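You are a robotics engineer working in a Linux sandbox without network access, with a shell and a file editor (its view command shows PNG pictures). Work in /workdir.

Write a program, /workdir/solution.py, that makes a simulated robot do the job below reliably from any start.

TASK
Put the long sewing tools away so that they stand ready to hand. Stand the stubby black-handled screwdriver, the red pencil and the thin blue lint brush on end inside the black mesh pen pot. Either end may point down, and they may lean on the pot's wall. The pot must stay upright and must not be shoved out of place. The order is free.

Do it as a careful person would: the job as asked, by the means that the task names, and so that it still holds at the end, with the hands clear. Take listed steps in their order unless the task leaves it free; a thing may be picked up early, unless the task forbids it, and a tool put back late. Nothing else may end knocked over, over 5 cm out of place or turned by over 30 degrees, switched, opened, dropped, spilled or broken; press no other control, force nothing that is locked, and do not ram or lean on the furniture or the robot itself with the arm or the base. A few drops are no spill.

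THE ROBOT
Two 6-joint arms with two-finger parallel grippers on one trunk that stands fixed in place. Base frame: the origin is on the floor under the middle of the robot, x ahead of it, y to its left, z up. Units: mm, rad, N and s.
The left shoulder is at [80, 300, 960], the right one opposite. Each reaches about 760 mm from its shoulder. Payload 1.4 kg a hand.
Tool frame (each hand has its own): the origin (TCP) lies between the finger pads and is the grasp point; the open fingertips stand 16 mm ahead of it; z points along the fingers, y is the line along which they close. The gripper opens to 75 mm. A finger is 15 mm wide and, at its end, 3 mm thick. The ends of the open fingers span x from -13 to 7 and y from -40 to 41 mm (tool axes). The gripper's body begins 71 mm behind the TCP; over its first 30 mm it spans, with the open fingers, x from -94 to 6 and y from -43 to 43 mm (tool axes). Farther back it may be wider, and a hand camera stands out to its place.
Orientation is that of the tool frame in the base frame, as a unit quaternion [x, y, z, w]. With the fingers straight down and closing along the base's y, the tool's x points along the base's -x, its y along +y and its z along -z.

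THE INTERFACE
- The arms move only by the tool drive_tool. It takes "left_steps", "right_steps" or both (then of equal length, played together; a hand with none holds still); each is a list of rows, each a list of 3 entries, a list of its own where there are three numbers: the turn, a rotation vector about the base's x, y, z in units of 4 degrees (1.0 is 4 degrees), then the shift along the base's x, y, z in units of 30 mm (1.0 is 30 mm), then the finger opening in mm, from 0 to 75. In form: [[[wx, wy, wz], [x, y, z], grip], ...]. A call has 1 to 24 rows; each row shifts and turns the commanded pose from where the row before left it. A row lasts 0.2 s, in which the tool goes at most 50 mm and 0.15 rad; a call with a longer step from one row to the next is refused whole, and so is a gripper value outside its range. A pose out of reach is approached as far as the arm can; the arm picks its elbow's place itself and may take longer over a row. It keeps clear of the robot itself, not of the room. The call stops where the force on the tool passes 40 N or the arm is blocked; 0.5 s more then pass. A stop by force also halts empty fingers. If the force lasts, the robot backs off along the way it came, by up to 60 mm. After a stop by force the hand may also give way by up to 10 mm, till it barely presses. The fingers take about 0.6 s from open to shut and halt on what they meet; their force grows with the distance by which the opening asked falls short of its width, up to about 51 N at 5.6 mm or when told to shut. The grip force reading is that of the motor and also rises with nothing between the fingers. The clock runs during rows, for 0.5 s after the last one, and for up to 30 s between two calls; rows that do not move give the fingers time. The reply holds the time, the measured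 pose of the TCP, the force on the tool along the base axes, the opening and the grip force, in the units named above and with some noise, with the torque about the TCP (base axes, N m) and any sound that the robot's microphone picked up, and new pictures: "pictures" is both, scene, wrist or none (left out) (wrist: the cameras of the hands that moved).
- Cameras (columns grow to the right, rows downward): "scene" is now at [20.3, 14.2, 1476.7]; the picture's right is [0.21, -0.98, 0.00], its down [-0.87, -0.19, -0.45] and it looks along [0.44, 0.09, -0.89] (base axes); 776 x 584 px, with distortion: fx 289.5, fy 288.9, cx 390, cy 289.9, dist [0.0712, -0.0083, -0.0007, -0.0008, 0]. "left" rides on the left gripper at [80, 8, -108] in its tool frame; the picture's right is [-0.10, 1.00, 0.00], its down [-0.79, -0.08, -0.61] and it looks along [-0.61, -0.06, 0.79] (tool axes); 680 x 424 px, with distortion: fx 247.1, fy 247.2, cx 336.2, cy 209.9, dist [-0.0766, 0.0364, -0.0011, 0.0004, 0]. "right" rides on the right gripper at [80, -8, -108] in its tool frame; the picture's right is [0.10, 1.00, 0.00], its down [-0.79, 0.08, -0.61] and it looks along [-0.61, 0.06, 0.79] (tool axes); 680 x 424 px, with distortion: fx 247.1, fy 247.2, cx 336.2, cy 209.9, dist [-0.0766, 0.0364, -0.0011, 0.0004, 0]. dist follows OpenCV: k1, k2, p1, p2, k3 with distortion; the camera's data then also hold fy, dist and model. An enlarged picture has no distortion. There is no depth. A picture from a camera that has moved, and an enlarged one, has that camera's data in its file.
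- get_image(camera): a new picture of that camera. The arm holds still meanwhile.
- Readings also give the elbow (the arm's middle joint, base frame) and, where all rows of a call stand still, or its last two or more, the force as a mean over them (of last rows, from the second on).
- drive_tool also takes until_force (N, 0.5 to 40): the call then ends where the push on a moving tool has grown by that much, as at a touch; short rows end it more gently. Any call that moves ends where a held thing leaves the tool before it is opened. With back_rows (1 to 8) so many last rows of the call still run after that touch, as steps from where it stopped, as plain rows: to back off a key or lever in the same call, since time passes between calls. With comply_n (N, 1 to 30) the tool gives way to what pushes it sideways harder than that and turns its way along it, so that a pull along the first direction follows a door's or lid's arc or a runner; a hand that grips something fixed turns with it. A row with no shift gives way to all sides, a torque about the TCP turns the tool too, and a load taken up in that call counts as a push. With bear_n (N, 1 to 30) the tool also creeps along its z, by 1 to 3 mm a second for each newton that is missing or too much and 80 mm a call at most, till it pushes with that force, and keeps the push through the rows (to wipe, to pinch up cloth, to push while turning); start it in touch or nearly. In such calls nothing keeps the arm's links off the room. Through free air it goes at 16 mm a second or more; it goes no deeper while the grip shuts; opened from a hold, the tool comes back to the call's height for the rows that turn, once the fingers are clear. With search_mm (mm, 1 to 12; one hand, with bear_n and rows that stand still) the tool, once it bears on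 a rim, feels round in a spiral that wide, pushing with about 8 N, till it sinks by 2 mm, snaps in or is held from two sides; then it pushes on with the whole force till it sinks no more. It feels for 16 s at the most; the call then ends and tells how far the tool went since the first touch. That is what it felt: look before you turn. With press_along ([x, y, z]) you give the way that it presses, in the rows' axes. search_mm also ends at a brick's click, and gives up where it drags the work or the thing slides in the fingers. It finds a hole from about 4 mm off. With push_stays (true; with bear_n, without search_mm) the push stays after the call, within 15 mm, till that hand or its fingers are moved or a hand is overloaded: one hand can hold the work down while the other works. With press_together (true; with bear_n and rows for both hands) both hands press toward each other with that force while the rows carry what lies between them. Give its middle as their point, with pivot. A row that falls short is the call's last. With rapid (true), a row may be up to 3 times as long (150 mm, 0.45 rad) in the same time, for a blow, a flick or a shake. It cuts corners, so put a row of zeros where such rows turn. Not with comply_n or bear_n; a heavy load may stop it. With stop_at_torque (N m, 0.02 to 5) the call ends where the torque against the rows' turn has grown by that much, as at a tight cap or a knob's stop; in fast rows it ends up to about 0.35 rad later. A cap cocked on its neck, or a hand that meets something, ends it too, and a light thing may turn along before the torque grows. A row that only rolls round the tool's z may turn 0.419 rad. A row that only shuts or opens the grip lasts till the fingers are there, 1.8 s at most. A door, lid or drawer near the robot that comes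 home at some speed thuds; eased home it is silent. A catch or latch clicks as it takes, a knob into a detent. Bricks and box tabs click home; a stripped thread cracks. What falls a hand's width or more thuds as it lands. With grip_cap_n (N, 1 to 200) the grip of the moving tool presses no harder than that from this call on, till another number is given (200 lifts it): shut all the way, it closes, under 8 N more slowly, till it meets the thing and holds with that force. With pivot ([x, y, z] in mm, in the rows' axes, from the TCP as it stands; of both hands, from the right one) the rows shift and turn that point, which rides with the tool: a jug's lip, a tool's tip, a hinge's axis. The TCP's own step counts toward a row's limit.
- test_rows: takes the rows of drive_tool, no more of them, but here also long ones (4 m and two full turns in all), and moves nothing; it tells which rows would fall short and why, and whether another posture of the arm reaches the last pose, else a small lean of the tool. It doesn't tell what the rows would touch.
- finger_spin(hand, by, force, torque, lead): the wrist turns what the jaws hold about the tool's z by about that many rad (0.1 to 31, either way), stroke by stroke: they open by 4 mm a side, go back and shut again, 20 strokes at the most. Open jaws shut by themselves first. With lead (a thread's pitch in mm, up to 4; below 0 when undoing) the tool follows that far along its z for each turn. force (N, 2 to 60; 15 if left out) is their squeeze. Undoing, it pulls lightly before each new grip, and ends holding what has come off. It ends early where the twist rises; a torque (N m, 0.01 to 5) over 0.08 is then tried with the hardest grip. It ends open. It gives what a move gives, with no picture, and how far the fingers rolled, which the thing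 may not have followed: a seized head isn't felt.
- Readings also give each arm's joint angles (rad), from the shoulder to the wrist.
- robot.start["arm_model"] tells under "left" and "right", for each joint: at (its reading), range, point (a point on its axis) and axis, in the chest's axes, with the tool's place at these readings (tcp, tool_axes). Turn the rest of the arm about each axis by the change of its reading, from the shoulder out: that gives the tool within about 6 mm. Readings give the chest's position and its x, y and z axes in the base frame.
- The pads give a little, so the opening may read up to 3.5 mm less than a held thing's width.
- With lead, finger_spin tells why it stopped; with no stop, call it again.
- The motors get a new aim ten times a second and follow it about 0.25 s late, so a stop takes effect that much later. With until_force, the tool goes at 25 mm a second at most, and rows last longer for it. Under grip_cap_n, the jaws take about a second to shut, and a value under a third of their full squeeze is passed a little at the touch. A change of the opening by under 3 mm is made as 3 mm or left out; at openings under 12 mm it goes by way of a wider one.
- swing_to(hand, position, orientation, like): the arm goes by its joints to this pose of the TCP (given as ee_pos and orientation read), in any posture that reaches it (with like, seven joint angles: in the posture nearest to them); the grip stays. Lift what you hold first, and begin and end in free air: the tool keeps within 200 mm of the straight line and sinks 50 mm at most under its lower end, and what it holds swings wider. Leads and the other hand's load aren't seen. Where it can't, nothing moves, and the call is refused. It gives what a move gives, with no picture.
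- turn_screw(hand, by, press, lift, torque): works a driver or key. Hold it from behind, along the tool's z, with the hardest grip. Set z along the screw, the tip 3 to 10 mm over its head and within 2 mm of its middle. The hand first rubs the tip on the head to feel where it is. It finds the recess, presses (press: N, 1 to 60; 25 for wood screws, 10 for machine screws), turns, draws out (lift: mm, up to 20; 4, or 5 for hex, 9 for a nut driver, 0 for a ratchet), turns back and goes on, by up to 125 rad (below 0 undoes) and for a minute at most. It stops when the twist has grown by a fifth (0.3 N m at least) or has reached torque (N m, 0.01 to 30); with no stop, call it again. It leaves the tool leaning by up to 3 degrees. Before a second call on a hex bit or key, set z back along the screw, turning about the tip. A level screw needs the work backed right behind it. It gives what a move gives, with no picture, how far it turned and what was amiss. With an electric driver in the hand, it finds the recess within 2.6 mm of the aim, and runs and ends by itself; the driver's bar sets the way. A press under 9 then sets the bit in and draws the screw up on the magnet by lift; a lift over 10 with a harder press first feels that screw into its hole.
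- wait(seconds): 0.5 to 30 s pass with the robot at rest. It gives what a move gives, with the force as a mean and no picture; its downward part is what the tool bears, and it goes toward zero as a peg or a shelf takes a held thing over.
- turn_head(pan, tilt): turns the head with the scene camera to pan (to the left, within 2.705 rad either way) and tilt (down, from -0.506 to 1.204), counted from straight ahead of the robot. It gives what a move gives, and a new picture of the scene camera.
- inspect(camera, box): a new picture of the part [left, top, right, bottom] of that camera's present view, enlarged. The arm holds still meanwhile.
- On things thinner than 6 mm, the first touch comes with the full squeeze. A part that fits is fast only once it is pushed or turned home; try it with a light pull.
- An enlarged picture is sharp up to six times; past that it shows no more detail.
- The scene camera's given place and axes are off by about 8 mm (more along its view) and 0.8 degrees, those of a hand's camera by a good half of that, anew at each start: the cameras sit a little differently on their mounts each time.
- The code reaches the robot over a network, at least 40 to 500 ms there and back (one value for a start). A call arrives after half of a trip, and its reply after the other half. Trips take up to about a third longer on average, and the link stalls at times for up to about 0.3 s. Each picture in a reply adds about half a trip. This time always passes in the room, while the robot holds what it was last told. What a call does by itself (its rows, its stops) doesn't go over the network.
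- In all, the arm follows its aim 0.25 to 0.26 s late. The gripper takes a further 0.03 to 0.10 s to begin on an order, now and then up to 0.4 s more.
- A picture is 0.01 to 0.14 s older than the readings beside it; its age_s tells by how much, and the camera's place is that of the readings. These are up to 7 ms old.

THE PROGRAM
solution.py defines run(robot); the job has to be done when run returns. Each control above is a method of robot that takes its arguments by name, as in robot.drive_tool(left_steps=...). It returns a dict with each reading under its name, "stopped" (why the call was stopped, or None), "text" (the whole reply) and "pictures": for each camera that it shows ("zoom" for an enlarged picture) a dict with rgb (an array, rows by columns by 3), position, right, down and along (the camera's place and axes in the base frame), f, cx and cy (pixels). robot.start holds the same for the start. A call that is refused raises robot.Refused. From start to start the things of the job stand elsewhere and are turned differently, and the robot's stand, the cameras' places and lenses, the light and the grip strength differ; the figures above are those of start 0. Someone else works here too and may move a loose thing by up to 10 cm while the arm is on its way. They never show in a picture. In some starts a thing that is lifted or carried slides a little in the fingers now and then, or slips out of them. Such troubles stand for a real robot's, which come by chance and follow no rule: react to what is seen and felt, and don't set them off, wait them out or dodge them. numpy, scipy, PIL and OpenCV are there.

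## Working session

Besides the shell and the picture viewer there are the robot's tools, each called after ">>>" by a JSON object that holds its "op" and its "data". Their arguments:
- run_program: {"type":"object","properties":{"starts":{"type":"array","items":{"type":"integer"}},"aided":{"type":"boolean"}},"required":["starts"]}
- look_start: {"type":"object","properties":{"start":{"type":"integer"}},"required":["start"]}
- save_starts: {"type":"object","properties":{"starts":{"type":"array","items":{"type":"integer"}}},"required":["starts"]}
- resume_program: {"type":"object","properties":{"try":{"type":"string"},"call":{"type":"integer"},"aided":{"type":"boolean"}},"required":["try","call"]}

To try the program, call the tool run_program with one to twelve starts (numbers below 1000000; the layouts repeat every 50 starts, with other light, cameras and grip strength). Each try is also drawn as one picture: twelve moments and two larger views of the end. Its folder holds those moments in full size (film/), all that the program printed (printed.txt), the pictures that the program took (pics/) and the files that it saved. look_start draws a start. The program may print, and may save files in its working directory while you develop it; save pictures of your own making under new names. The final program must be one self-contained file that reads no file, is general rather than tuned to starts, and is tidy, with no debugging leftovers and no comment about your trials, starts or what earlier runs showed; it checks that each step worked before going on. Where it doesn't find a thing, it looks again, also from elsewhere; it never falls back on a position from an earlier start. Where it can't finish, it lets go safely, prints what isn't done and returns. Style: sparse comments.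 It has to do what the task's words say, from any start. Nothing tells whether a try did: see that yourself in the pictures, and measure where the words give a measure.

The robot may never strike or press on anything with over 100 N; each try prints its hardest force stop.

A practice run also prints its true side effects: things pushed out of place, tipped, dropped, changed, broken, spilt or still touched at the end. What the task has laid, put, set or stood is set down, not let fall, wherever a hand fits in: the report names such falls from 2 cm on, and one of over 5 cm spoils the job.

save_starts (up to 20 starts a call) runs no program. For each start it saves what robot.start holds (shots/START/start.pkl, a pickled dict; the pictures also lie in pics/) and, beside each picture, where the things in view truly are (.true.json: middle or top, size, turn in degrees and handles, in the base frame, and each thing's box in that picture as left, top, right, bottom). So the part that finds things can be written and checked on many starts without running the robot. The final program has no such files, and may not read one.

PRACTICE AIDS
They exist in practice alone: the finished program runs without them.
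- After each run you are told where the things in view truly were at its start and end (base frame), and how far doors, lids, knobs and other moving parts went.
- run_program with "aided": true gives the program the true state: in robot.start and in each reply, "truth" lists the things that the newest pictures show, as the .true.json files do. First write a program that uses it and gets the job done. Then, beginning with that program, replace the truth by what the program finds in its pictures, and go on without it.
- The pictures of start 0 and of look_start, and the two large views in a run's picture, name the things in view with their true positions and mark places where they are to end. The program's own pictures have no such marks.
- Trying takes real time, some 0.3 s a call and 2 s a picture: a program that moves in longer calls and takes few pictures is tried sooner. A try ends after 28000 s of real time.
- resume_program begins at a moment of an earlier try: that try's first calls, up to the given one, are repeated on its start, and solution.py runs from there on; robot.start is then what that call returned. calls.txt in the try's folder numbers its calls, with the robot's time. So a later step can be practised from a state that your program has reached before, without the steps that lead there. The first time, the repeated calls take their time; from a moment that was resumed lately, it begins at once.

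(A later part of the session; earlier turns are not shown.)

View /workdir/dev/m0.png

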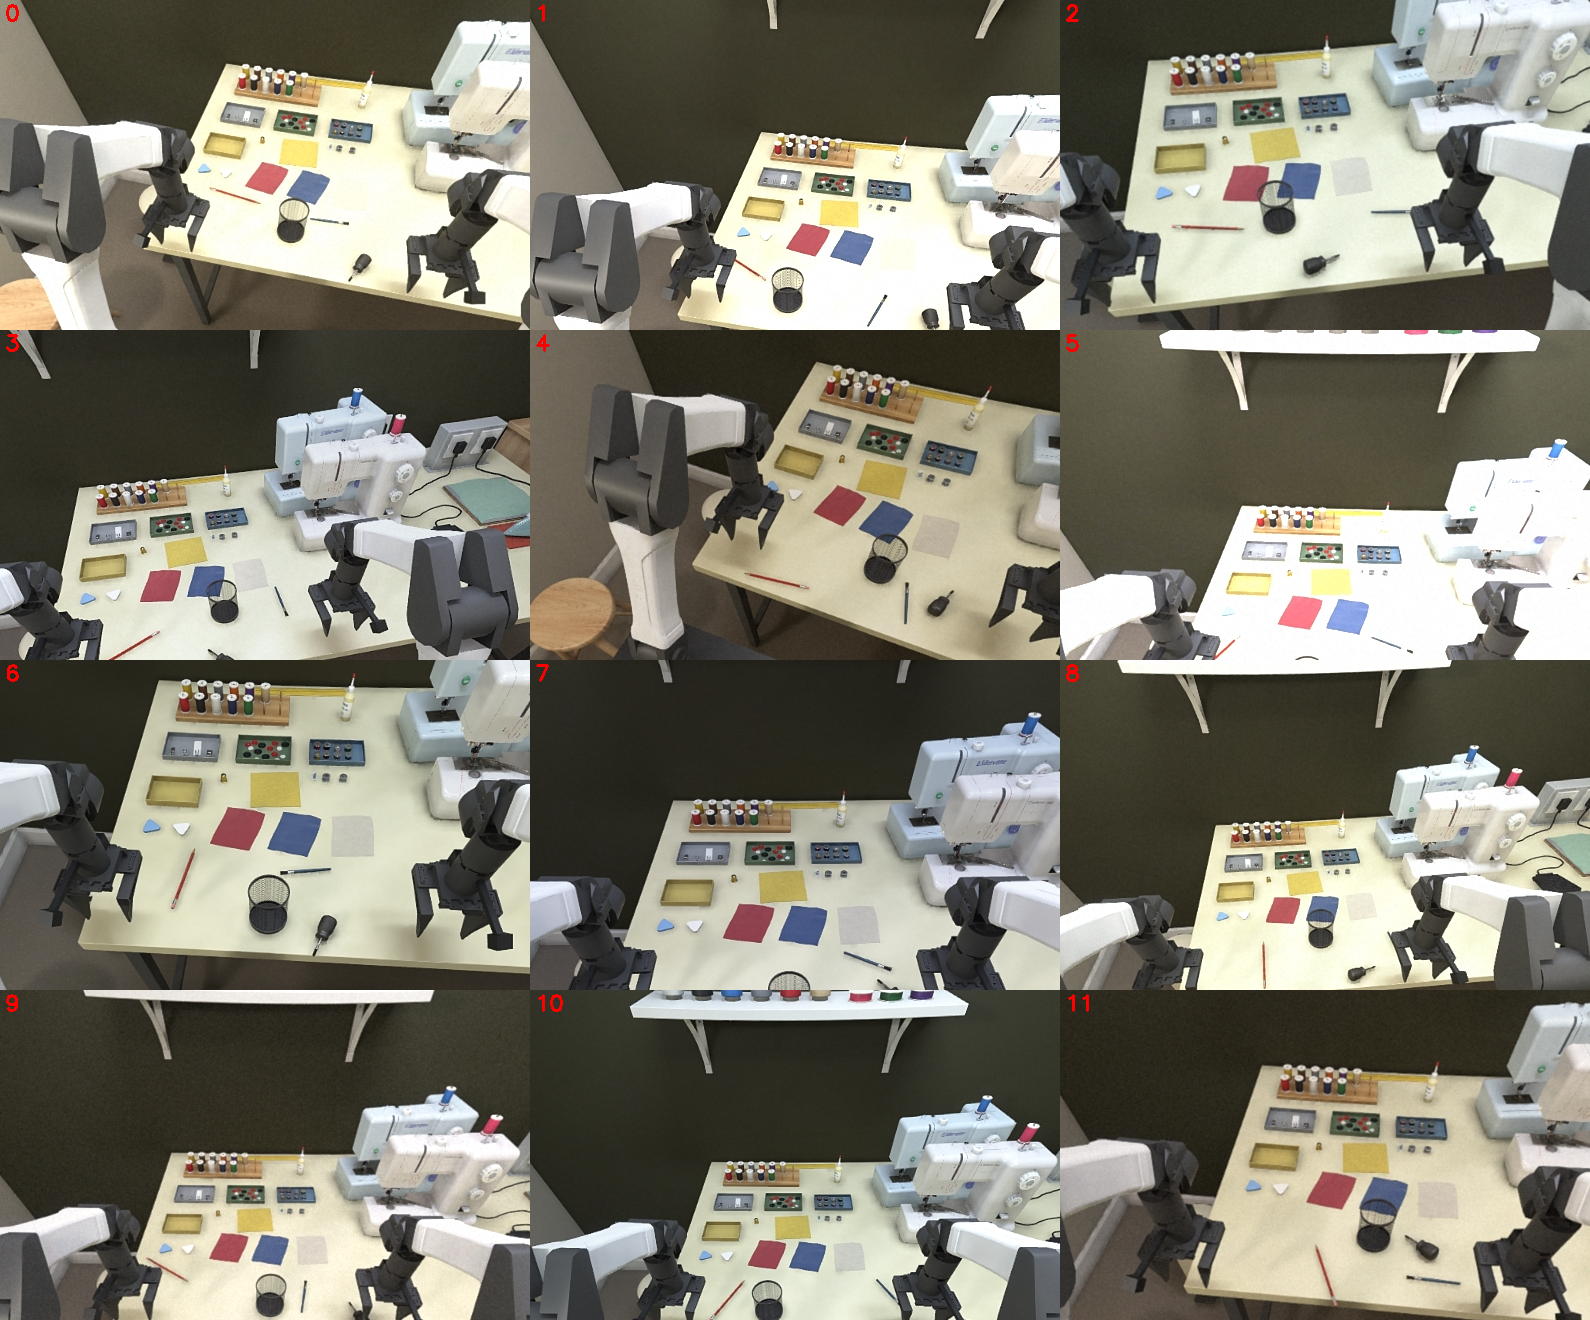

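```bash
cd /workdir && cat > dev/kin.py <<'E'
import numpy as np
from scipy.spatial.transform import Rotation as Rot
def rv(v): return Rot.from_rotvec(v).as_matrix()
def unit(v):
    v=np.asarray(v,float); return v/np.linalg.norm(v)
class Arm:
    def __init__(s,start,side):
        m=start['arm_model'][side]
        C=np.array(start['chest position']); 
        s.at=np.array(m['at']); s.rng=np.array(m['range']); s.pt=np.array(m['point'])+C; s.ax=np.array(m['axis'])
        s.p0=np.array(m['tcp'])+C; s.R0=np.array(m['tool_axes']).T
    def fk(s,q,pts=False):
        R=np.eye(3);t=np.zeros(3);P=[];A=[]
        for i in range(7):
            P.append(R@s.pt[i]+t);A.append(R@s.ax[i])
            if i==2: continue
            r=rv(unit(s.ax[i])*(q[i]-s.at[i]))
            t=R@(s.pt[i]-r@s.pt[i])+t; R=R@r
        if pts: return R@s.p0+t,R@s.R0,np.array(P),np.array(A)
        return R@s.p0+t,R@s.R0
if __name__=='__main__':
    import pickle
    np.set_printoptions(precision=3,suppress=True)
    for k in (0,5,14):
        st=pickle.load(open(f'shots/{k}/start.pkl','rb'))
        for side in('left','right'):
            a=Arm(st,side)
            p,R,P,A=a.fk([0,0,0,np.pi/2,0,np.pi/2,0],True)
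            print(k,side,p,'\n',R,'\n',np.hstack([P,A]))
            print(a.fk(st[side+'_joint angles'])[0],st[side+'_ee_pos'])
        if k==5: break
E
python3 dev/kin.py; python3 -c "
import pickle
for i in range(30):
    s=pickle.load(open(f'/workdir/shots/{i}/start.pkl','rb'))
    p=s['pictures'];print(i,p['left']['f'],p['left']['cx'],p['left']['cy'],p['left']['dist'],p['left']['rgb'].shape,p['right']['f'],p['scene']['position'],p['scene']['dist'][:2])
" | head -12
```

```text
0 left [ 565.262  300.003 1239.768] 
 [[-0.  0.  1.]
 [-0.  1.  0.]
 [-1. -0. -0.]] 
 [[  59.9    300.     919.       0.       0.      -1.   ]
 [  79.9    299.973  959.9      0.       1.       0.   ]
 [  79.9    299.973  959.9      0.       0.       0.   ]
 [  79.945  300.013 1223.936    0.       1.      -0.   ]
 [ 324.979  300.002 1283.854    0.       1.       0.   ]
 [ 398.91   299.945 1323.284    0.      -0.       1.   ]
 [ 434.28   299.963 1283.844   -1.      -0.       0.   ]]
[396.658 300.417 885.215] [396.6, 300.2, 885.2]
0 right [ 565.179 -299.98  1239.963] 
 [[-0. -0.  1.]
 [ 0.  1.  0.]
 [-1.  0.  0.]] 
 [[  59.9   -300.     919.       0.       0.       1.   ]
 [  79.9   -299.98   959.9     -0.       1.       0.   ]
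 [  79.9   -299.98   959.9      0.       0.       0.   ]
 [  79.906 -299.966 1223.847   -0.       1.      -0.   ]
 [ 324.881 -299.937 1283.893   -0.       1.      -0.   ]
 [ 398.866 -299.995 1323.464   -0.      -0.      -1.   ]
 [ 434.185 -299.966 1283.908    1.       0.       0.   ]]
[ 398.606 -300.397  884.691] [398.5, -300.0, 884.8]
5 left [ 565.381  299.938 1240.146] 
 [[ 0. -0.  1.]
 [ 0.  1.  0.]
 [-1.  0.  0.]] 
 [[  60.1    299.9    919.2      0.       0.      -1.   ]
 [  80.1    299.92   960.1     -0.       1.       0.   ]
 [  80.1    299.92   960.1      0.       0.       0.   ]
 [  80.082  299.836 1224.135   -0.       1.       0.   ]
 [ 325.12   299.86  1284.107   -0.       1.       0.   ]
 [ 399.063  299.909 1323.569   -0.       0.       1.   ]
 [ 434.433  299.88  1284.072   -1.      -0.      -0.   ]]
[394.279 302.587 890.588] [394.0, 303.0, 890.2]
5 right [ 565.361 -300.181 1240.113] 
 [[-0. -0.  1.]
 [-0.  1. -0.]
 [-1. -0. -0.]] 
 [[  60.1   -300.1    919.2      0.       0.       1.   ]
 [  80.1   -300.112  960.1      0.       1.       0.   ]
 [  80.1   -300.112  960.1      0.       0.       0.   ]
 [  80.137 -300.067 1224.094    0.       1.       0.   ]
 [ 325.085 -300.12  1284.036    0.       1.       0.   ]
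 [ 399.103 -300.145 1323.617   -0.       0.      -1.   ]
 [ 434.386 -300.086 1284.11     1.      -0.      -0.   ]]
[ 398.153 -299.806  884.313] [397.7, -299.6, 884.3]
0 247.1 336.2 209.9 [-0.0766  0.0364 -0.0011  0.0004  0.    ] (424, 680, 3) 247.1 [  20.3   14.2 1476.7] [ 0.0712 -0.0083]
1 247.1 336.2 209.9 [-0.0766  0.0364 -0.0011  0.0004  0.    ] (424, 680, 3) 247.1 [  30.9   16.3 1487.5] [ 0.0712 -0.0083]
2 247.1 336.2 209.9 [-0.0766  0.0364 -0.0011  0.0004  0.    ] (424, 680, 3) 247.1 [  24.9  -10.9 1480.3] [ 0.0712 -0.0083]
3 247.1 336.2 209.9 [-0.0766  0.0364 -0.0011  0.0004  0.    ] (424, 680, 3) 247.1 [  31.2  -16.1 1487.9] [ 0.0712 -0.0083]
4 247.1 336.2 209.9 [-0.0766  0.0364 -0.0011  0.0004  0.    ] (424, 680, 3) 247.1 [  11.8   23.5 1472.4] [ 0.0712 -0.0083]
5 247.1 336.2 209.9 [-0.0766  0.0364 -0.0011  0.0004  0.    ] (424, 680, 3) 247.1 [  39.6    3.5 1496.8] [ 0.0712 -0.0083]
6 247.1 336.2 209.9 [-0.0766  0.0364 -0.0011  0.0004  0.    ] (424, 680, 3) 247.1 [  22.9    4.  1477.8] [ 0.0712 -0.0083]
7 247.1 336.2 209.9 [-0.0766  0.0364 -0.0011  0.0004  0.    ] (424, 680, 3) 247.1 [ 3.7700e+01 -8.0000e-01  1.4941e+03] [ 0.0712 -0.0083]
8 247.1 336.2 209.9 [-0.0766  0.0364 -0.0011  0.0004  0.    ] (424, 680, 3) 247.1 [  35.1   -9.  1491.3] [ 0.0712 -0.0083]
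9 247.1 336.2 209.9 [-0.0766  0.0364 -0.0011  0.0004  0.    ] (424, 680, 3) 247.1 [ 3.550e+01 -1.000e-01  1.491e+03] [ 0.0712 -0.0083]
10 247.1 336.2 209.9 [-0.0766  0.0364 -0.0011  0.0004  0.    ] (424, 680, 3) 247.1 [  39.1    3.6 1490.8] [ 0.0712 -0.0083]
11 247.1 336.2 209.9 [-0.0766  0.0364 -0.0011  0.0004  0.    ] (424, 680, 3) 247.1 [  28.8    7.5 1483.8] [ 0.0712 -0.0083]
```

```bash
cd /workdir && cat > dev/ik.py <<'E'
import numpy as np
from scipy.spatial.transform import Rotation as Rot
def rv(v): return Rot.from_rotvec(v).as_matrix()
def unit(v):
    v=np.asarray(v,float); return v/np.linalg.norm(v)
X,Y,Z=np.eye(3)
UP,FORE,WR=264.0,np.hypot(245,60),74.0
BEND=np.arctan2(60,245)
TCP=np.array([44.0,0,166.3])
R0=np.array([[0,0,1],[0,1,0],[-1,0,0.]])
LO=np.array([-2.5,-1.536,0.035,-1.536,-1.536,-2.059]);HI=np.array([2.5,2.059,3.054,1.536,1.536,2.059])
def base(side): return np.array([60,300 if side=='left' else -300,960.])
def fk(side,q,pts=False):
    A=rv(Z*q[0]);s=base(side)+A@[20,0,0]
    A=A@rv(Y*q[1]);e=s+A@[0,0,UP]
    A=A@rv(Y*(q[2]-np.pi/2));w=e+A@[245,0,60]
    A=A@rv(Y*q[3]);v=w+A@[WR,0,0]
    R=A@rv(Z*q[4])@rv(X*q[5])@R0
    if pts: return v+R@TCP,R,[s,e,w,v]
    return v+R@TCP,R
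def ik(side,p,R):
    v=p-R@TCP-base(side)
    yaw=np.arctan2(v[1],v[0]);B=rv(-Z*yaw)@R@R0.T
    z=B[:,0]
    sd=np.arcsin(np.clip(z[1],-1,1));pitch=np.arctan2(-z[2],z[0])
    M=rv(-Z*sd)@rv(-Y*pitch)@B
    roll=np.arctan2(M[2,1],M[1,1])
    r=np.hypot(v[0],v[1])-20-WR*np.cos(pitch);h=v[2]+WR*np.sin(pitch)
    d=np.hypot(r,h)
    if d>=UP+FORE or d<30: return None
    q2=np.arctan2(r,h)-np.arccos((UP**2+d*d-FORE**2)/(2*UP*d))
    q4=np.arccos((d*d-UP**2-FORE**2)/(2*UP*FORE))+BEND
    return np.array([yaw,q2,q4,pitch-(q2+q4-np.pi/2),sd,roll])
def margin(side,p,R):
    q=ik(side,p,R)
    if q is None: return -1
    return min((q-LO).min(),(HI-q).min(),q[2]-BEND-0.2)
def grasp_R(d,pitch,side_tilt=0):
    # d: horizontal direction of tool +x; pitch>0: fingers point toward d
    d=unit(d);y=np.cross(-Z,d)
    return rv(d*side_tilt)@np.column_stack([d,y,-Z])@rv(Y*pitch)
E
cat > dev/reach.py <<'E'
import sys;sys.path.insert(0,'dev')
from ik import *
import json,pickle
np.set_printoptions(precision=2,suppress=True)
st=pickle.load(open('shots/0/start.pkl','rb'))
for s in('left','right'):
    R=Rot.from_quat(st[s+'_orientation']).as_matrix();q=ik(s,np.array(st[s+'_ee_pos']),R);print(q,fk(s,q)[0],st[s+'_joint angles'])
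D=np.radians
for i in range(30):
    T={t['name']:t for t in json.load(open(f'shots/{i}/pics/000_scene.true.json'))['things']}
    out=f'{i:2d}'
    for n,off in(('stubby screwdriver',25),('lint brush',45),('pencil',50)):
        t=T[n];c=np.array(t['centre']);a=D(t['yaw']);d0=np.array([np.cos(a),np.sin(a),0])
        best=[]
        for pitch in range(25,-41,-5):
            for sd in('left','right'):
                for sg in((1,) if n[0]=='s' else (1,-1)):
                    d=d0*sg
                    if margin(sd,c-d*off+[0,0,8],grasp_R(d,D(pitch)))>0.05: best.append((pitch,sd[0]))
        # any flat grasp, min side tilt
        b2=None
        for tl in range(0,45,5):
            for pitch in range(25,-36,-5):
              for sd in('left','right'):
                for sg in(1,-1):
                  for o in ((-off,) if n[0]=='s' else (0,-off,off)):
                    for ts in(1,-1):
                        if b2 is None and margin(sd,c+d0*o+[0,0,8],grasp_R(d0*sg,D(pitch),D(tl*ts)))>0.05: b2=tl
            if b2 is not None:break
        out+=f' | {n[:6]} {str(best[0] if best else None):12s} tilt {b2}'
    print(out)
E
python3 dev/reach.py
```

```text
[-0.    0.47  1.63  1.05  0.01  0.  ] [396.6 300.2 885.2] [0.003, 0.466, 0.0, 1.627, 1.049, 1.578, -0.005]
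[ 0.    0.47  1.63  1.04 -0.01 -0.  ] [ 398.5 -300.   884.8] [0.003, 0.466, 0.0, 1.628, 1.04, 1.578, -0.005]
 0 | stubby (5, 'r')     tilt 0 | lint b None         tilt 20 | pencil None         tilt 25
 1 | stubby (10, 'r')    tilt 0 | lint b (-5, 'r')    tilt 0 | pencil (25, 'l')    tilt 0
 2 | stubby (15, 'r')    tilt 0 | lint b None         tilt 10 | pencil None         tilt 15
 3 | stubby (25, 'l')    tilt 0 | lint b (-25, 'r')   tilt 0 | pencil (25, 'l')    tilt 0
 4 | stubby None         tilt 0 | lint b (25, 'l')    tilt 0 | pencil (25, 'l')    tilt 0
 5 | stubby (25, 'r')    tilt 0 | lint b (-40, 'r')   tilt 0 | pencil (-15, 'l')   tilt 0
 6 | stubby (15, 'r')    tilt 0 | lint b None         tilt 15 | pencil (-25, 'l')   tilt 0
 7 | stubby None         tilt 0 | lint b (-30, 'r')   tilt 0 | pencil (25, 'l')    tilt 0
 8 | stubby (25, 'r')    tilt 0 | lint b (-20, 'r')   tilt 0 | pencil (-25, 'l')   tilt 0
 9 | stubby None         tilt 0 | lint b (-15, 'r')   tilt 0 | pencil (25, 'l')    tilt 0
10 | stubby (25, 'r')    tilt 0 | lint b (-20, 'r')   tilt 0 | pencil (-15, 'l')   tilt 0
11 | stubby None         tilt 0 | lint b (25, 'r')    tilt 0 | pencil (25, 'l')    tilt 0
12 | stubby (25, 'r')    tilt 0 | lint b None         tilt 10 | pencil (-15, 'l')   tilt 0
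13 | stubby (25, 'r')    tilt 0 | lint b (25, 'r')    tilt 0 | pencil (25, 'l')    tilt 0
14 | stubby (5, 'r')     tilt 0 | lint b (-30, 'r')   tilt 0 | pencil (-15, 'l')   tilt 0
15 | stubby (25, 'r')    tilt 0 | lint b (-40, 'r')   tilt 0 | pencil None         tilt 10
16 | stubby (25, 'r')    tilt 0 | lint b (25, 'r')    tilt 0 | pencil (25, 'r')    tilt 0
17 | stubby None         tilt 0 | lint b (-15, 'r')   tilt 0 | pencil (-30, 'l')   tilt 0
18 | stubby None         tilt 0 | lint b (25, 'l')    tilt 0 | pencil (-15, 'l')   tilt 0
19 | stubby (25, 'r')    tilt 0 | lint b (25, 'r')    tilt 0 | pencil (-20, 'l')   tilt 0
20 | stubby (25, 'r')    tilt 0 | lint b None         tilt 10 | pencil (25, 'l')    tilt 0
21 | stubby None         tilt 0 | lint b (0, 'r')     tilt 0 | pencil (25, 'l')    tilt 0
22 | stubby None         tilt 0 | lint b None         tilt 10 | pencil (25, 'l')    tilt 0
23 | stubby (25, 'r')    tilt 0 | lint b (25, 'r')    tilt 0 | pencil (25, 'l')    tilt 0
24 | stubby (25, 'r')    tilt 0 | lint b (25, 'r')    tilt 0 | pencil (25, 'r')    tilt 0
25 | stubby (25, 'r')    tilt 0 | lint b (5, 'r')     tilt 0 | pencil (25, 'l')    tilt 0
26 | stubby None         tilt 25 | lint b (-30, 'r')   tilt 0 | pencil None         tilt 5
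27 | stubby (-20, 'r')   tilt 0 | lint b None         tilt 20 | pencil (25, 'l')    tilt 0
28 | stubby (20, 'r')    tilt 0 | lint b (25, 'r')    tilt 0 | pencil (25, 'l')    tilt 0
29 | stubby None         tilt 0 | lint b (25, 'r')    tilt 0 | pencil (0, 'l')     tilt 0
```

```bash
cd /workdir && cat dev/ik.py > solution.py && cat >> solution.py <<'E'
import pickle
np.set_printoptions(precision=2,suppress=True)
D=np.radians
LOG=[]
def pose(r,s): return np.array(r[s+'_ee_pos']),Rot.from_quat(r[s+'_orientation']).as_matrix()
def run(robot):
    last=[robot.start]
    def rec(tag,r):
        LOG.append((tag,r))
        if 'left_ee_pos' in r: last[0]=r
        return r
    def go(s,p,R,g=75,pics=None,tag=''):
        p0,R0_=pose(last[0],s);q0=ik(s,p0,R0_);q1=ik(s,np.array(p,float),R)
        n=int(np.ceil(max(np.abs(q1-q0).max()/0.08,np.linalg.norm(p-p0)/30,1)))
        rows=[];pp,RR=p0,R0_
        for k in range(1,n+1):
            a,B=fk(s,q0+(q1-q0)*k/n)
            rows.append([list(Rot.from_matrix(B@RR.T).as_rotvec()/D(4)),list((a-pp)/30),g]);pp,RR=a,B
        while rows:
            kw={s+'_steps':rows[:24]};rows=rows[24:]
            if pics and not rows: kw['pictures']=pics
            r=robot.drive_tool(**kw)
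        rec(tag,r)
        a,B=pose(r,s)
        print(tag,s,'err',a-p,np.degrees(Rot.from_matrix(B@R.T).as_rotvec()),r[s+'_ft_force'],r['stopped'],r['t'])
        return r
    rec('start',robot.start)
    print(robot.start['truth'] if 'truth' in robot.start else None)
    for k in range(3):
        r=robot.drive_tool(left_steps=[[[0,0,0],[0,0,0],75]]);print(r['left_ee_pos'],r['t'])
    r=robot.drive_tool(left_steps=[[[0,0,0],[0,0,1],75]]*3);print(r['text'])
    for k in range(3):
        r=robot.drive_tool(left_steps=[[[0,0,0],[0,0,0],75]]);print(r['left_ee_pos'],r['t'])
    for k in range(6):
        r=robot.drive_tool(left_steps=[[[0,0,0],[0,0,-0.1],75]]);print(r['left_ee_pos'],r['t'])
    for k in range(6):
        r=robot.drive_tool(left_steps=[[[0,0,0],[0,0,0.1],75]]);print(r['left_ee_pos'],r['t'])
    for k in range(6):
        r=robot.drive_tool(left_steps=[[[0,0,0],[0,0.1,0],75]]);print(r['left_ee_pos'],r['t'])
    for k in range(6):
        r=robot.drive_tool(left_steps=[[[0,0,0],[0,-0.1,0],75]]);print(r['left_ee_pos'],r['t'])
    rec('x',r)
    r=rec('head',robot.turn_head(pan=0,tilt=0.95))
    def hd(a): return np.array([np.cos(D(a)),np.sin(D(a)),0])
    go('right',np.array([400,-300,980]),grasp_R(hd(180),0),tag='up')
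    k=0
    for s,sg in(('left',1),('right',-1)):
        for p,a,pit in(([450,200,960],180,0),([520,200,900],180,-15),([450,200,900],135*1,0),([450,200,900],225,0),([400,200,900],180,20),([450,150,900],100,20),([450,150,900],260,20),([550,100,1000],160,-30),([400,250,1000],180,-20)):
            p=np.array(p)*[1,sg,1];R=grasp_R(hd(a*sg),D(pit))
            if margin(s,p,R)<0: print('skip',p,a,pit);continue
            go(s,p,R,pics='wrist',tag=f'w{k}');k+=1
    # side view of the gripper from the head
    go('right',np.array([400,-400,1000]),grasp_R(hd(180),0),tag='up')
    R=rv(X*D(-90))@grasp_R(hd(180),D(-90))
    for g in (75,0):
        for nm,R in(('side',rv(X*D(-90))@grasp_R(hd(180),D(-90))),('top',grasp_R(hd(180),D(-90)))):
            go('left',np.array([520,200,1100]),R,g=g,tag=nm)
            sc=last[0]
            c=LOG[2][1]['pictures']['scene'];v=np.array([450,200,1100])-c['position']
            u=c['cx']+c['f']*(v@c['right'])/(v@c['along']);w=c['cy']+c['f']*(v@c['down'])/(v@c['along'])
            rec(f'z{nm}{g}',robot.inspect(camera='scene',box=[int(u-90),int(w-80),int(u+90),int(w+80)]))
    rec('closed',robot.get_image(camera='left'))
    pickle.dump(LOG,open('log.pkl','wb'))
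E
```

```text
(no output)
```

>>> {"op": "run_program", "data": {"starts": [4], "aided": true}}

```text
start 4: the program ran to its end; ended at 100 s after 57 calls; force stops 0; side effects: none; picture: runs/003_start4/film.png
truly, at the start (base frame, mm): stubby screwdriver middle [472.0, -187.0, 796.0], turned -23.0 degrees; pen pot middle [509.0, -20.0, 829.0], turned 97.0 degrees; pencil middle [377.0, 217.0, 784.0], turned 97.0 degrees; lint brush middle [441.0, -108.0, 784.0], turned 11.0 degrees; marking chalk middle [671.0, 289.0, 783.0], turned -20.0 degrees; marking chalk middle [674.0, 361.0, 783.0], turned -70.0 degrees; calico swatch middle [674.0, -133.0, 780.0], its own corners [[607.0, -81.0, 781.0], [611.0, -180.0, 780.0], [740.0, -182.0, 780.0], [735.0, -84.0, 781.0]], 100% lying open; cotton swatch middle [683.0, 147.0, 780.0], its own corners [[629.0, 212.0, 780.0], [611.0, 115.0, 782.0], [736.0, 84.0, 780.0], [754.0, 181.0, 780.0]], 100% lying open; empty parts tray middle [790.0, 320.0, 789.0], turned -90.0 degrees; front machine bobbin cover middle [796.0, -402.0, 861.0], slid to 0.0 (shut 0.0, open 32.0); bobbin middle [797.0, -400.0, 853.0], turned -90.0 degrees; denim swatch middle [673.0, 6.0, 781.0], its own corners [[621.0, 72.0, 781.0], [600.0, -24.0, 781.0], [724.0, -57.0, 781.0], [745.0, 39.0, 781.0]], 100% lying open; front machine threader grip middle [826.0, -378.0, 917.0], turned to -0.0 degrees (shut 0.0, open 10.0); front machine take-up lever middle [791.0, -419.0, 1047.0], slid to 0.0 (shut 0.0, open 46.0); front machine needle bar middle [830.0, -400.0, 930.0], slid to 0.0 (shut 0.0, open 32.0)
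truly, at the end (base frame, mm): stubby screwdriver middle [472.0, -187.0, 796.0], turned -23.0 degrees; pen pot middle [509.0, -20.0, 829.0], turned 97.0 degrees; pencil middle [377.0, 217.0, 784.0], turned 97.0 degrees; lint brush middle [441.0, -108.0, 784.0], turned 11.0 degrees; marking chalk middle [671.0, 289.0, 783.0], turned -20.0 degrees; cotton swatch middle [683.0, 147.0, 780.0], its own corners [[629.0, 212.0, 780.0], [611.0, 115.0, 782.0], [736.0, 84.0, 780.0], [754.0, 181.0, 780.0]], 100% lying open; marking chalk middle [674.0, 361.0, 783.0], turned -70.0 degrees; denim swatch middle [673.0, 6.0, 781.0], its own corners [[621.0, 72.0, 781.0], [600.0, -24.0, 781.0], [724.0, -57.0, 781.0], [745.0, 39.0, 781.0]], 100% lying open; front machine stitch dial middle [746.0, -608.0, 1010.0], turned to 0.0 degrees (shut 0.0, open 180.0); empty parts tray middle [790.0, 320.0, 789.0], turned -90.0 degrees; front machine stitch length dial middle [746.0, -608.0, 944.0], turned to 40.0 degrees (shut 0.0, open 120.0); front machine reverse lever middle [745.0, -608.0, 890.0], slid to -0.0 (shut 0.0, open 13.0); front machine tension dial middle [808.0, -462.0, 1073.0], turned to 80.0 degrees (shut 0.0, open 200.0); front machine bobbin cover middle [796.0, -402.0, 861.0], slid to 0.0 (shut 0.0, open 32.0); bobbin middle [797.0, -400.0, 853.0], turned -90.0 degrees; thimble middle [850.0, 200.0, 790.0], turned -90.0 degrees
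truly, parts that move: front machine bobbin cover slides from 0 (shut) to 32 (open) mm: 0 at the start, 0 to 0 on the way, 0 at the end; front machine threader grip turns from 0 (shut) to 10 (open) degrees: -0 at the start, -0 to -0 on the way, -0 at the end; front machine take-up lever slides from 0 (shut) to 46 (open) mm: 0 at the start, 0 to 0 on the way, 0 at the end; front machine needle bar slides from 0 (shut) to 32 (open) mm: 0 at the start, 0 to 0 on the way, 0 at the end; front machine tension dial turns from 0 (shut) to 200 (open) degrees: 80 at the start, 80 to 80 on the way, 80 at the end; front machine presser foot slides from 0 (shut) to 9 (open) mm: -0 at the start, -0 to -0 on the way, -0 at the end; front machine stitch dial turns from 0 (shut) to 180 (open) degrees: 0 at the start, 0 to 0 on the way, 0 at the end; front machine stitch length dial turns from 0 (shut) to 120 (open) degrees: 40 at the start, 40 to 40 on the way, 40 at the end
2.094]
chest position: [-0.1, 0.0, 959.9]
chest axes: [[1.0, 0.0, 0.0], [0.0, 1.0, 0.0], [0.0, 0.0, 1.0]]
head pan, tilt: [0.386, 1.168]
[399.3, 301.6, 968.8] 5.0
[399.3, 301.6, 968.8] 6.0
[399.3, 301.6, 968.9] 6.9
[400.1, 301.3, 968.8] 7.9
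[400.4, 301.2, 966.4] 8.8
[399.7, 300.4, 963.2] 9.7
[399.4, 301.0, 960.5] 10.7
[400.0, 300.6, 958.1] 11.6
[399.8, 301.6, 955.4] 12.6
[399.3, 301.2, 955.5] 13.5
[398.7, 301.3, 957.8] 14.4
[399.1, 301.3, 961.2] 15.4
[399.4, 300.6, 964.5] 16.3
[399.1, 300.6, 967.0] 17.3
[399.9, 300.6, 971.7] 18.2
[400.0, 302.5, 971.7] 19.1
[399.7, 304.8, 971.8] 20.1
[399.9, 307.4, 972.0] 21.0
[399.9, 310.8, 971.8] 22.0
[400.0, 313.5, 972.1] 22.9
[400.1, 316.1, 972.3] 23.9
[400.1, 315.4, 972.7] 24.8
[400.0, 312.9, 973.1] 25.7
[400.0, 310.3, 973.2] 26.7
[400.1, 307.6, 973.3] 27.6
[400.1, 304.2, 973.0] 28.6
[400.1, 301.4, 973.1] 29.5
up right err [-0.9 -0.8 -6.4] [-0.23  0.92  0.34] [-0.3, 0.1, -2.4] None 32.9
w0 left err [ 6.9 -4.   2.7] [-0.92 -2.64  0.11] [-8.9, 3.4, -3.1] None 34.8
w1 left err [-7.7  0.   2.1] [0.77 2.14 0.33] [6.3, -1.8, 2.7] None 36.9
w2 left err [ 1.6  5.  -6.8] [0.39 0.34 0.23] [9.4, -1.9, 1.5] None 39.5
w3 left err [ 0.4 -2.8  0.1] [ 0.27  0.24 -0.84] [4.6, -1.0, -0.3] None 44.0
skip [400 200 900] 180 20
skip [450 150 900] 100 20
w4 left err [-2.3  0.9  0.3] [0.92 0.48 0.09] [6.1, -0.6, 0.9] None 46.4
w5 left err [0.9 0.7 5.9] [-1.29  0.72  0.32] [-10.2, 4.8, -4.6] None 51.1
w6 left err [-1.3 -2.4 -3.1] [ 0.58  1.   -1.29] [6.1, -1.1, 2.6] None 54.7
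w7 right err [-1.3 -0.2  6.4] [ 0.23 -1.03 -0.11] [-7.5, -2.6, -3.3] None 56.6
w8 right err [1.6 4.4 3.4] [ 0.73  0.3  -0.25] [0.0, 1.1, 1.6] None 58.6
w9 right err [ 1.6 -5.4 -9.6] [-0.93 -0.14 -0.44] [9.5, 2.2, 1.2] None 61.3
w10 right err [-2.9  3.8 -0.1] [-0.44  0.43  0.95] [4.6, 1.5, 0.2] None 65.8
skip [ 400 -200  900] 180 20
skip [ 450 -150  900] 100 20
w11 right err [ 0.5 -1.1 -0.6] [-0.87 -0.02 -0.02] [5.8, 0.8, 0.5] None 68.2
w12 right err [ 0.8 -0.9  9.3] [1.4  0.23 0.06] [-11.0, -5.4, -4.6] None 72.9
w13 right err [-1.2  3.1 -6.1] [-0.23  1.36  0.66] [1.1, 0.1, 1.4] None 76.6
up right err [-0.5 -3.9  3.2] [-0.57 -0.8  -0.69] [-6.8, 2.0, -3.5] None 78.8
side left err [ 3.5  1.7 -3.2] [-0.23  0.8   0.8 ] [-0.1, -0.6, -0.6] None 84.3
top left err [-0.2 -1.1 -3.5] [-0.57  0.97 -0.73] [0.0, 0.2, -3.9] None 89.4
side left err [-1.8 -0.1 11.5] [ 0.8  -0.23  1.26] [0.5, -0.9, 2.4] None 94.5
top left err [-0.1  0.7 -6.9] [-0.97  0.57  0.32] [-2.9, 1.7, -4.0] None 99.6
```

```bash
cd /workdir && ls runs/003_start4 runs/003_start4/pics | head -80; grep -v "^\[{" runs/003_start4/printed.txt | head -30 | cut -c1-300; head -20 runs/003_start4/calls.txt | cut -c1-200
```

```text
runs/003_start4:
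calls.txt
film
film.png
log.pkl
pics
printed.txt
solution.py

runs/003_start4/pics:
000_left.json
000_left.png
000_right.json
000_right.png
000_scene.json
000_scene.png
037_scene.json
037_scene.png
039_left.json
039_left.png
040_left.json
040_left.png
042_left.json
042_left.png
043_left.json
043_left.png
045_left.json
045_left.png
046_left.json
046_left.png
048_left.json
048_left.png
049_right.json
049_right.png
051_right.json
051_right.png
052_right.json
052_right.png
053_right.json
053_right.png
055_right.json
055_right.png
056_right.json
056_right.png
058_right.json
058_right.png
063_zoom.json
063_zoom.png
066_zoom.json
066_zoom.png
069_zoom.json
069_zoom.png
072_zoom.json
072_zoom.png
073_left.json
073_left.png
[399.5, 300.5, 885.4] 0.9
[399.5, 300.5, 885.4] 1.8
[399.5, 300.5, 885.4] 2.8
t: 4.1
left_ee_pos: [399.1, 301.7, 968.8]
left_orientation: [-0.001, 1.0, -0.003, -0.001]
left_ft_force: [2.5, 0.1, -1.6]
left_torque: [0.03, -0.07, 0.01]
left_width: 74.9
left_grasp_force: 0.1
left_joint angles: [-0.007, 0.438, 0.0, 1.335, 1.372, 1.564, -0.007]
left_elbow: [192.0, 300.9, 1199.0]
right_ee_pos: [397.6, -299.8, 884.5]
right_orientation: [-0.005, 1.0, -0.004, 0.002]
right_ft_force: [0.1, 0.2, -0.1]
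right_torque: [0.02, 0.01, 0.0]
right_width: 74.9
right_grasp_force: 0.0
right_joint angles: [0.005, 0.466, 0.0, 1.63, 1.042, 1.578, -0.005]
right_elbow: [198.9, -298.9, 1195.9]
left joints allow a turn about the tool's z of: [2.094, -2.094]
chest position: [-0.1, 0.0, 959.9]
chest axes: [[1.0, 0.0, 0.0], [0.0, 1.0, 0.0], [0.0, 0.0, 1.0]]
head pan, tilt: [0.386, 1.168]
[399.3, 301.6, 968.8] 5.0
[399.3, 301.6, 968.8] 6.0
[399.3, 301.6, 968.9] 6.9
[400.1, 301.3, 968.8] 7.9
[400.4, 301.2, 966.4] 8.8
[399.7, 300.4, 963.2] 9.7
1 0.9 s drive_tool
2 1.8 s drive_tool
3 2.8 s drive_tool
4 4.1 s drive_tool
5 5.0 s drive_tool
6 6.0 s drive_tool
7 6.9 s drive_tool
8 7.9 s drive_tool
9 8.8 s drive_tool
10 9.7 s drive_tool
11 10.7 s drive_tool
12 11.6 s drive_tool
13 12.6 s drive_tool
14 13.5 s drive_tool
15 14.4 s drive_tool
16 15.4 s drive_tool
17 16.3 s drive_tool
18 17.3 s drive_tool
19 18.2 s drive_tool
20 19.1 s drive_tool
```

View /workdir/runs/003_start4/film.png

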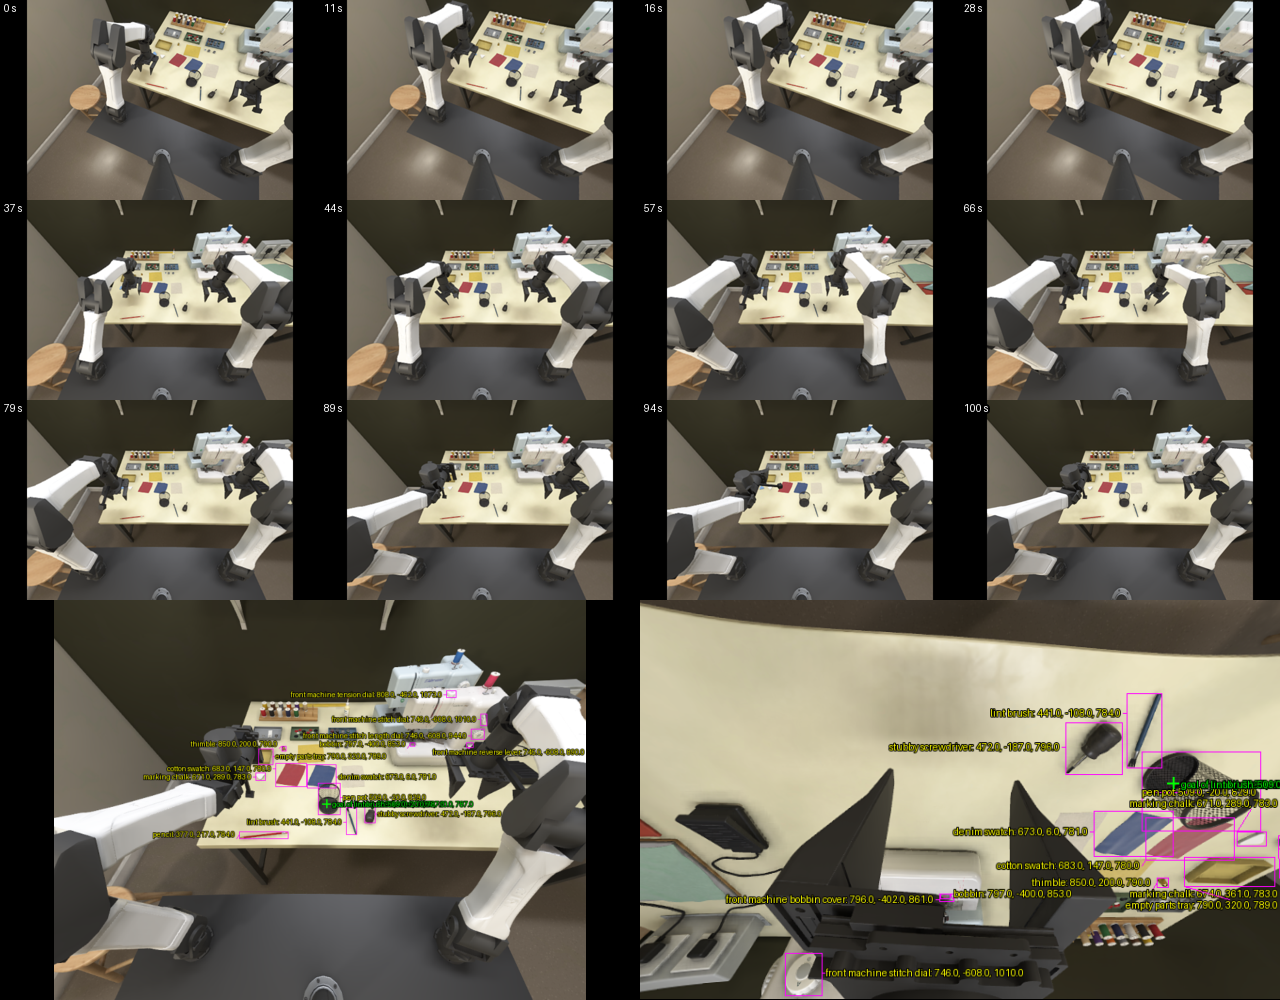

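```bash
cd /workdir && cat > dev/tile.py <<'E'
import sys,cv2,numpy as np,os
def tile(files,cols,w,out='dev/t.png',labels=None):
    ims=[]
    for i,f in enumerate(files):
        im=cv2.imread(f) if isinstance(f,str) else f
        s=w/im.shape[1];im=cv2.resize(im,None,fx=s,fy=s,interpolation=cv2.INTER_AREA if s<1 else cv2.INTER_CUBIC)
        lab=labels[i] if labels else (os.path.basename(f)[:-4] if isinstance(f,str) else str(i))
        cv2.putText(im,lab,(4,16),0,0.5,(0,0,255),1,cv2.LINE_AA);ims.append(im)
    rows=[]
    for r in range(0,len(ims),cols):
        g=ims[r:r+cols];h=max(i.shape[0] for i in g)
        row=np.zeros((h,w*cols,3),np.uint8)
        for k,i in enumerate(g): row[:i.shape[0],k*w:k*w+i.shape[1]]=i[:,:w]
        rows.append(row)
    cv2.imwrite(out,np.vstack(rows))
if __name__=='__main__':
    tile(sys.argv[3:],int(sys.argv[1]),int(sys.argv[2]))
E
cd /workdir; P=runs/003_start4/pics; cat $P/063_zoom.json; python3 -c "
import cv2;print(cv2.imread('$P/063_zoom.png').shape)"; python3 dev/tile.py 3 520 $P/06*_zoom.png $P/072_zoom.png $P/073_left.png $P/040_left.png $P/049_right.png $P/052_right.png $P/056_right.png
```

```text
{"position": [32.8, 0.1, 1487.8], "right": [0.0011, -1.0, 0.0], "down": [-0.8131, -0.0009, -0.5821], "along": [0.5821, 0.0006, -0.8131], "f": 1115.7, "cx": 775.7, "cy": 516.6, "age_s": 0.05}(584, 776, 3)
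```

View /workdir/dev/t.png

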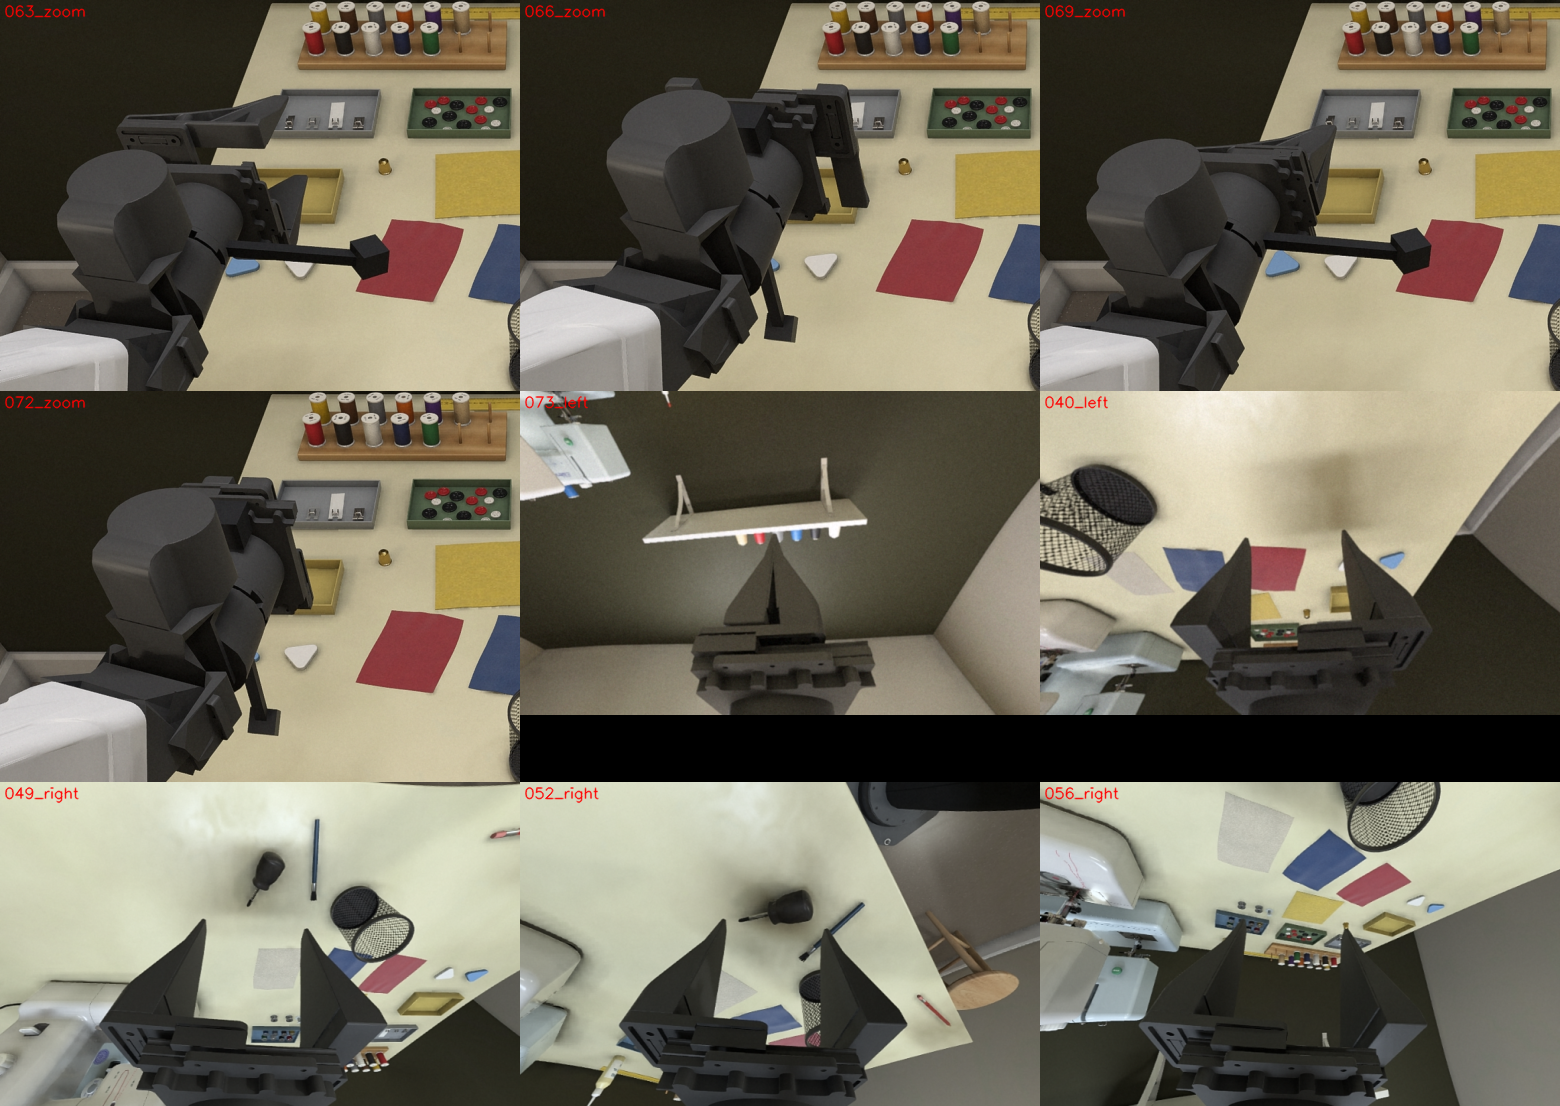

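```bash
cd /workdir && cat > dev/truecam.py <<'E'
import sys;sys.path.insert(0,'/workdir/dev')
from ik import *
import pickle,json,cv2
from scipy.optimize import least_squares
np.set_printoptions(precision=2,suppress=True,linewidth=160)
def camR(c):
    M=np.column_stack([c['right'],c['down'],c['along']]);u,_,v=np.linalg.svd(M);return u@v
def proj(c,P,R=None,t=None):
    R=camR(c) if R is None else R;t=np.array(c['position']) if t is None else t
    q=(np.asarray(P,float)-t)@R;x=q[...,0]/q[...,2];y=q[...,1]/q[...,2]
    if 'dist' in c:
        k1,k2,p1,p2,k3=c['dist'];r=x*x+y*y;s=1+k1*r+k2*r*r
        x,y=x*s+2*p1*x*y+p2*(r+2*x*x),y*s+p1*(r+2*y*y)+2*p2*x*y
    return np.stack([c['cx']+c['f']*x,c['cy']+c.get('fy',c['f'])*y],-1)
def pts(t):
    if 'corners' in t: return np.array(t['corners'])
    if 'size' not in t or t.get('tilt',0)>3: return None
    a=np.radians(t['yaw']);S=np.array([[i,j,k] for i in(-1,1) for j in(-1,1) for k in(-1,1)])*np.array(t['size'])/2
    return S@rv(Z*a).T+t['centre']
def fit(c,things,verbose=False):
    H,W=c['rgb'].shape[:2];R0_=camR(c);t0=np.array(c['position'])
    use=[(pts(t),np.array(t['box'],float),t['name']) for t in things if pts(t) is not None and 'box' in t and not any(k in t['name'] for k in('machine','swatch','tweez'))]
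    def res(x):
        R=rv(x[:3])@R0_;o=[]
        for P,b,n in use:
            u=proj(c,P,R,t0+x[3:]*100);e=np.r_[u.min(0),u.max(0)]-b
            e[(b<=1)|(b>=np.array([W,H,W,H])-2)]=0
            o.append(e)
        return np.concatenate(o+[x*0.5])
    if len(use)<2: return None
    s=least_squares(res,np.zeros(6),loss='soft_l1',f_scale=0.7)
    if verbose:
        for (P,b,n),e in zip(use,s.fun[:-6].reshape(-1,4)): print('    ',n,b,e)
    return rv(s.x[:3])@R0_,t0+s.x[3:]*100,np.median(np.abs(s.fun[:-6])),len(use)
def pose(r,s): return np.array(r[s+'_ee_pos']),Rot.from_quat(r[s+'_orientation']).as_matrix()
if __name__=='__main__':
    L=pickle.load(open(sys.argv[1],'rb'))
    print(type(L[4][1]['truth']),str(L[4][1]['truth'])[:600])
E
python3 dev/truecam.py runs/003_start4/log.pkl
```

```text
<class 'list'> [{'name': 'stubby screwdriver', 'centre': [472.0, -187.0, 796.0], 'size': [95.0, 36.0, 33.0], 'yaw': -23.0, 'tilt': 0, 'foot_top_z': [780.0, 813.0], 'handles': [[448.0, -177.0, 796.0]]}, {'name': 'pen pot', 'centre': [509.0, -20.0, 829.0], 'size': [80.0, 80.0, 98.0], 'yaw': 97.0, 'tilt': 0, 'foot_top_z': [780.0, 878.0]}, {'name': 'pencil', 'centre': [377.0, 217.0, 784.0], 'size': [172.0, 8.0, 8.0], 'yaw': 97.0, 'tilt': 0, 'foot_top_z': [780.0, 788.0]}, {'name': 'lint brush', 'centre': [441.0, -108.0, 784.0], 'size': [118.0, 10.0, 8.0], 'yaw': 11.0, 'tilt': 0, 'foot_top_z': [780.0, 788.0]}, {'n
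```

```bash
cd /workdir && cat > dev/e1.py <<'E'
from truecam import *
for i in range(16):
    st=pickle.load(open(f'shots/{i}/start.pkl','rb'))
    for cam in('scene','left','right'):
        c=st['pictures'][cam];T=json.load(open(f'shots/{i}/pics/000_{cam}.true.json'))['things']
        f=fit(c,T,verbose=(i==4 and cam!='scene'))
        if f is None or f[3]<4: continue
        print(i,cam,'rot',np.degrees(Rot.from_matrix(f[0]@camR(c).T).as_rotvec()),'pos',f[1]-c['position'],'res %.2f n %d'%f[2:])
E
PYTHONPATH=dev python3 dev/e1.py
```

```text
Traceback (most recent call last):
  File "/workdir/dev/e1.py", line 1, in <module>
    from truecam import *
  File "/workdir/dev/truecam.py", line 3, in <module>
    import pickle,json,cv2
ModuleNotFoundError: No module named 'cv2'
```

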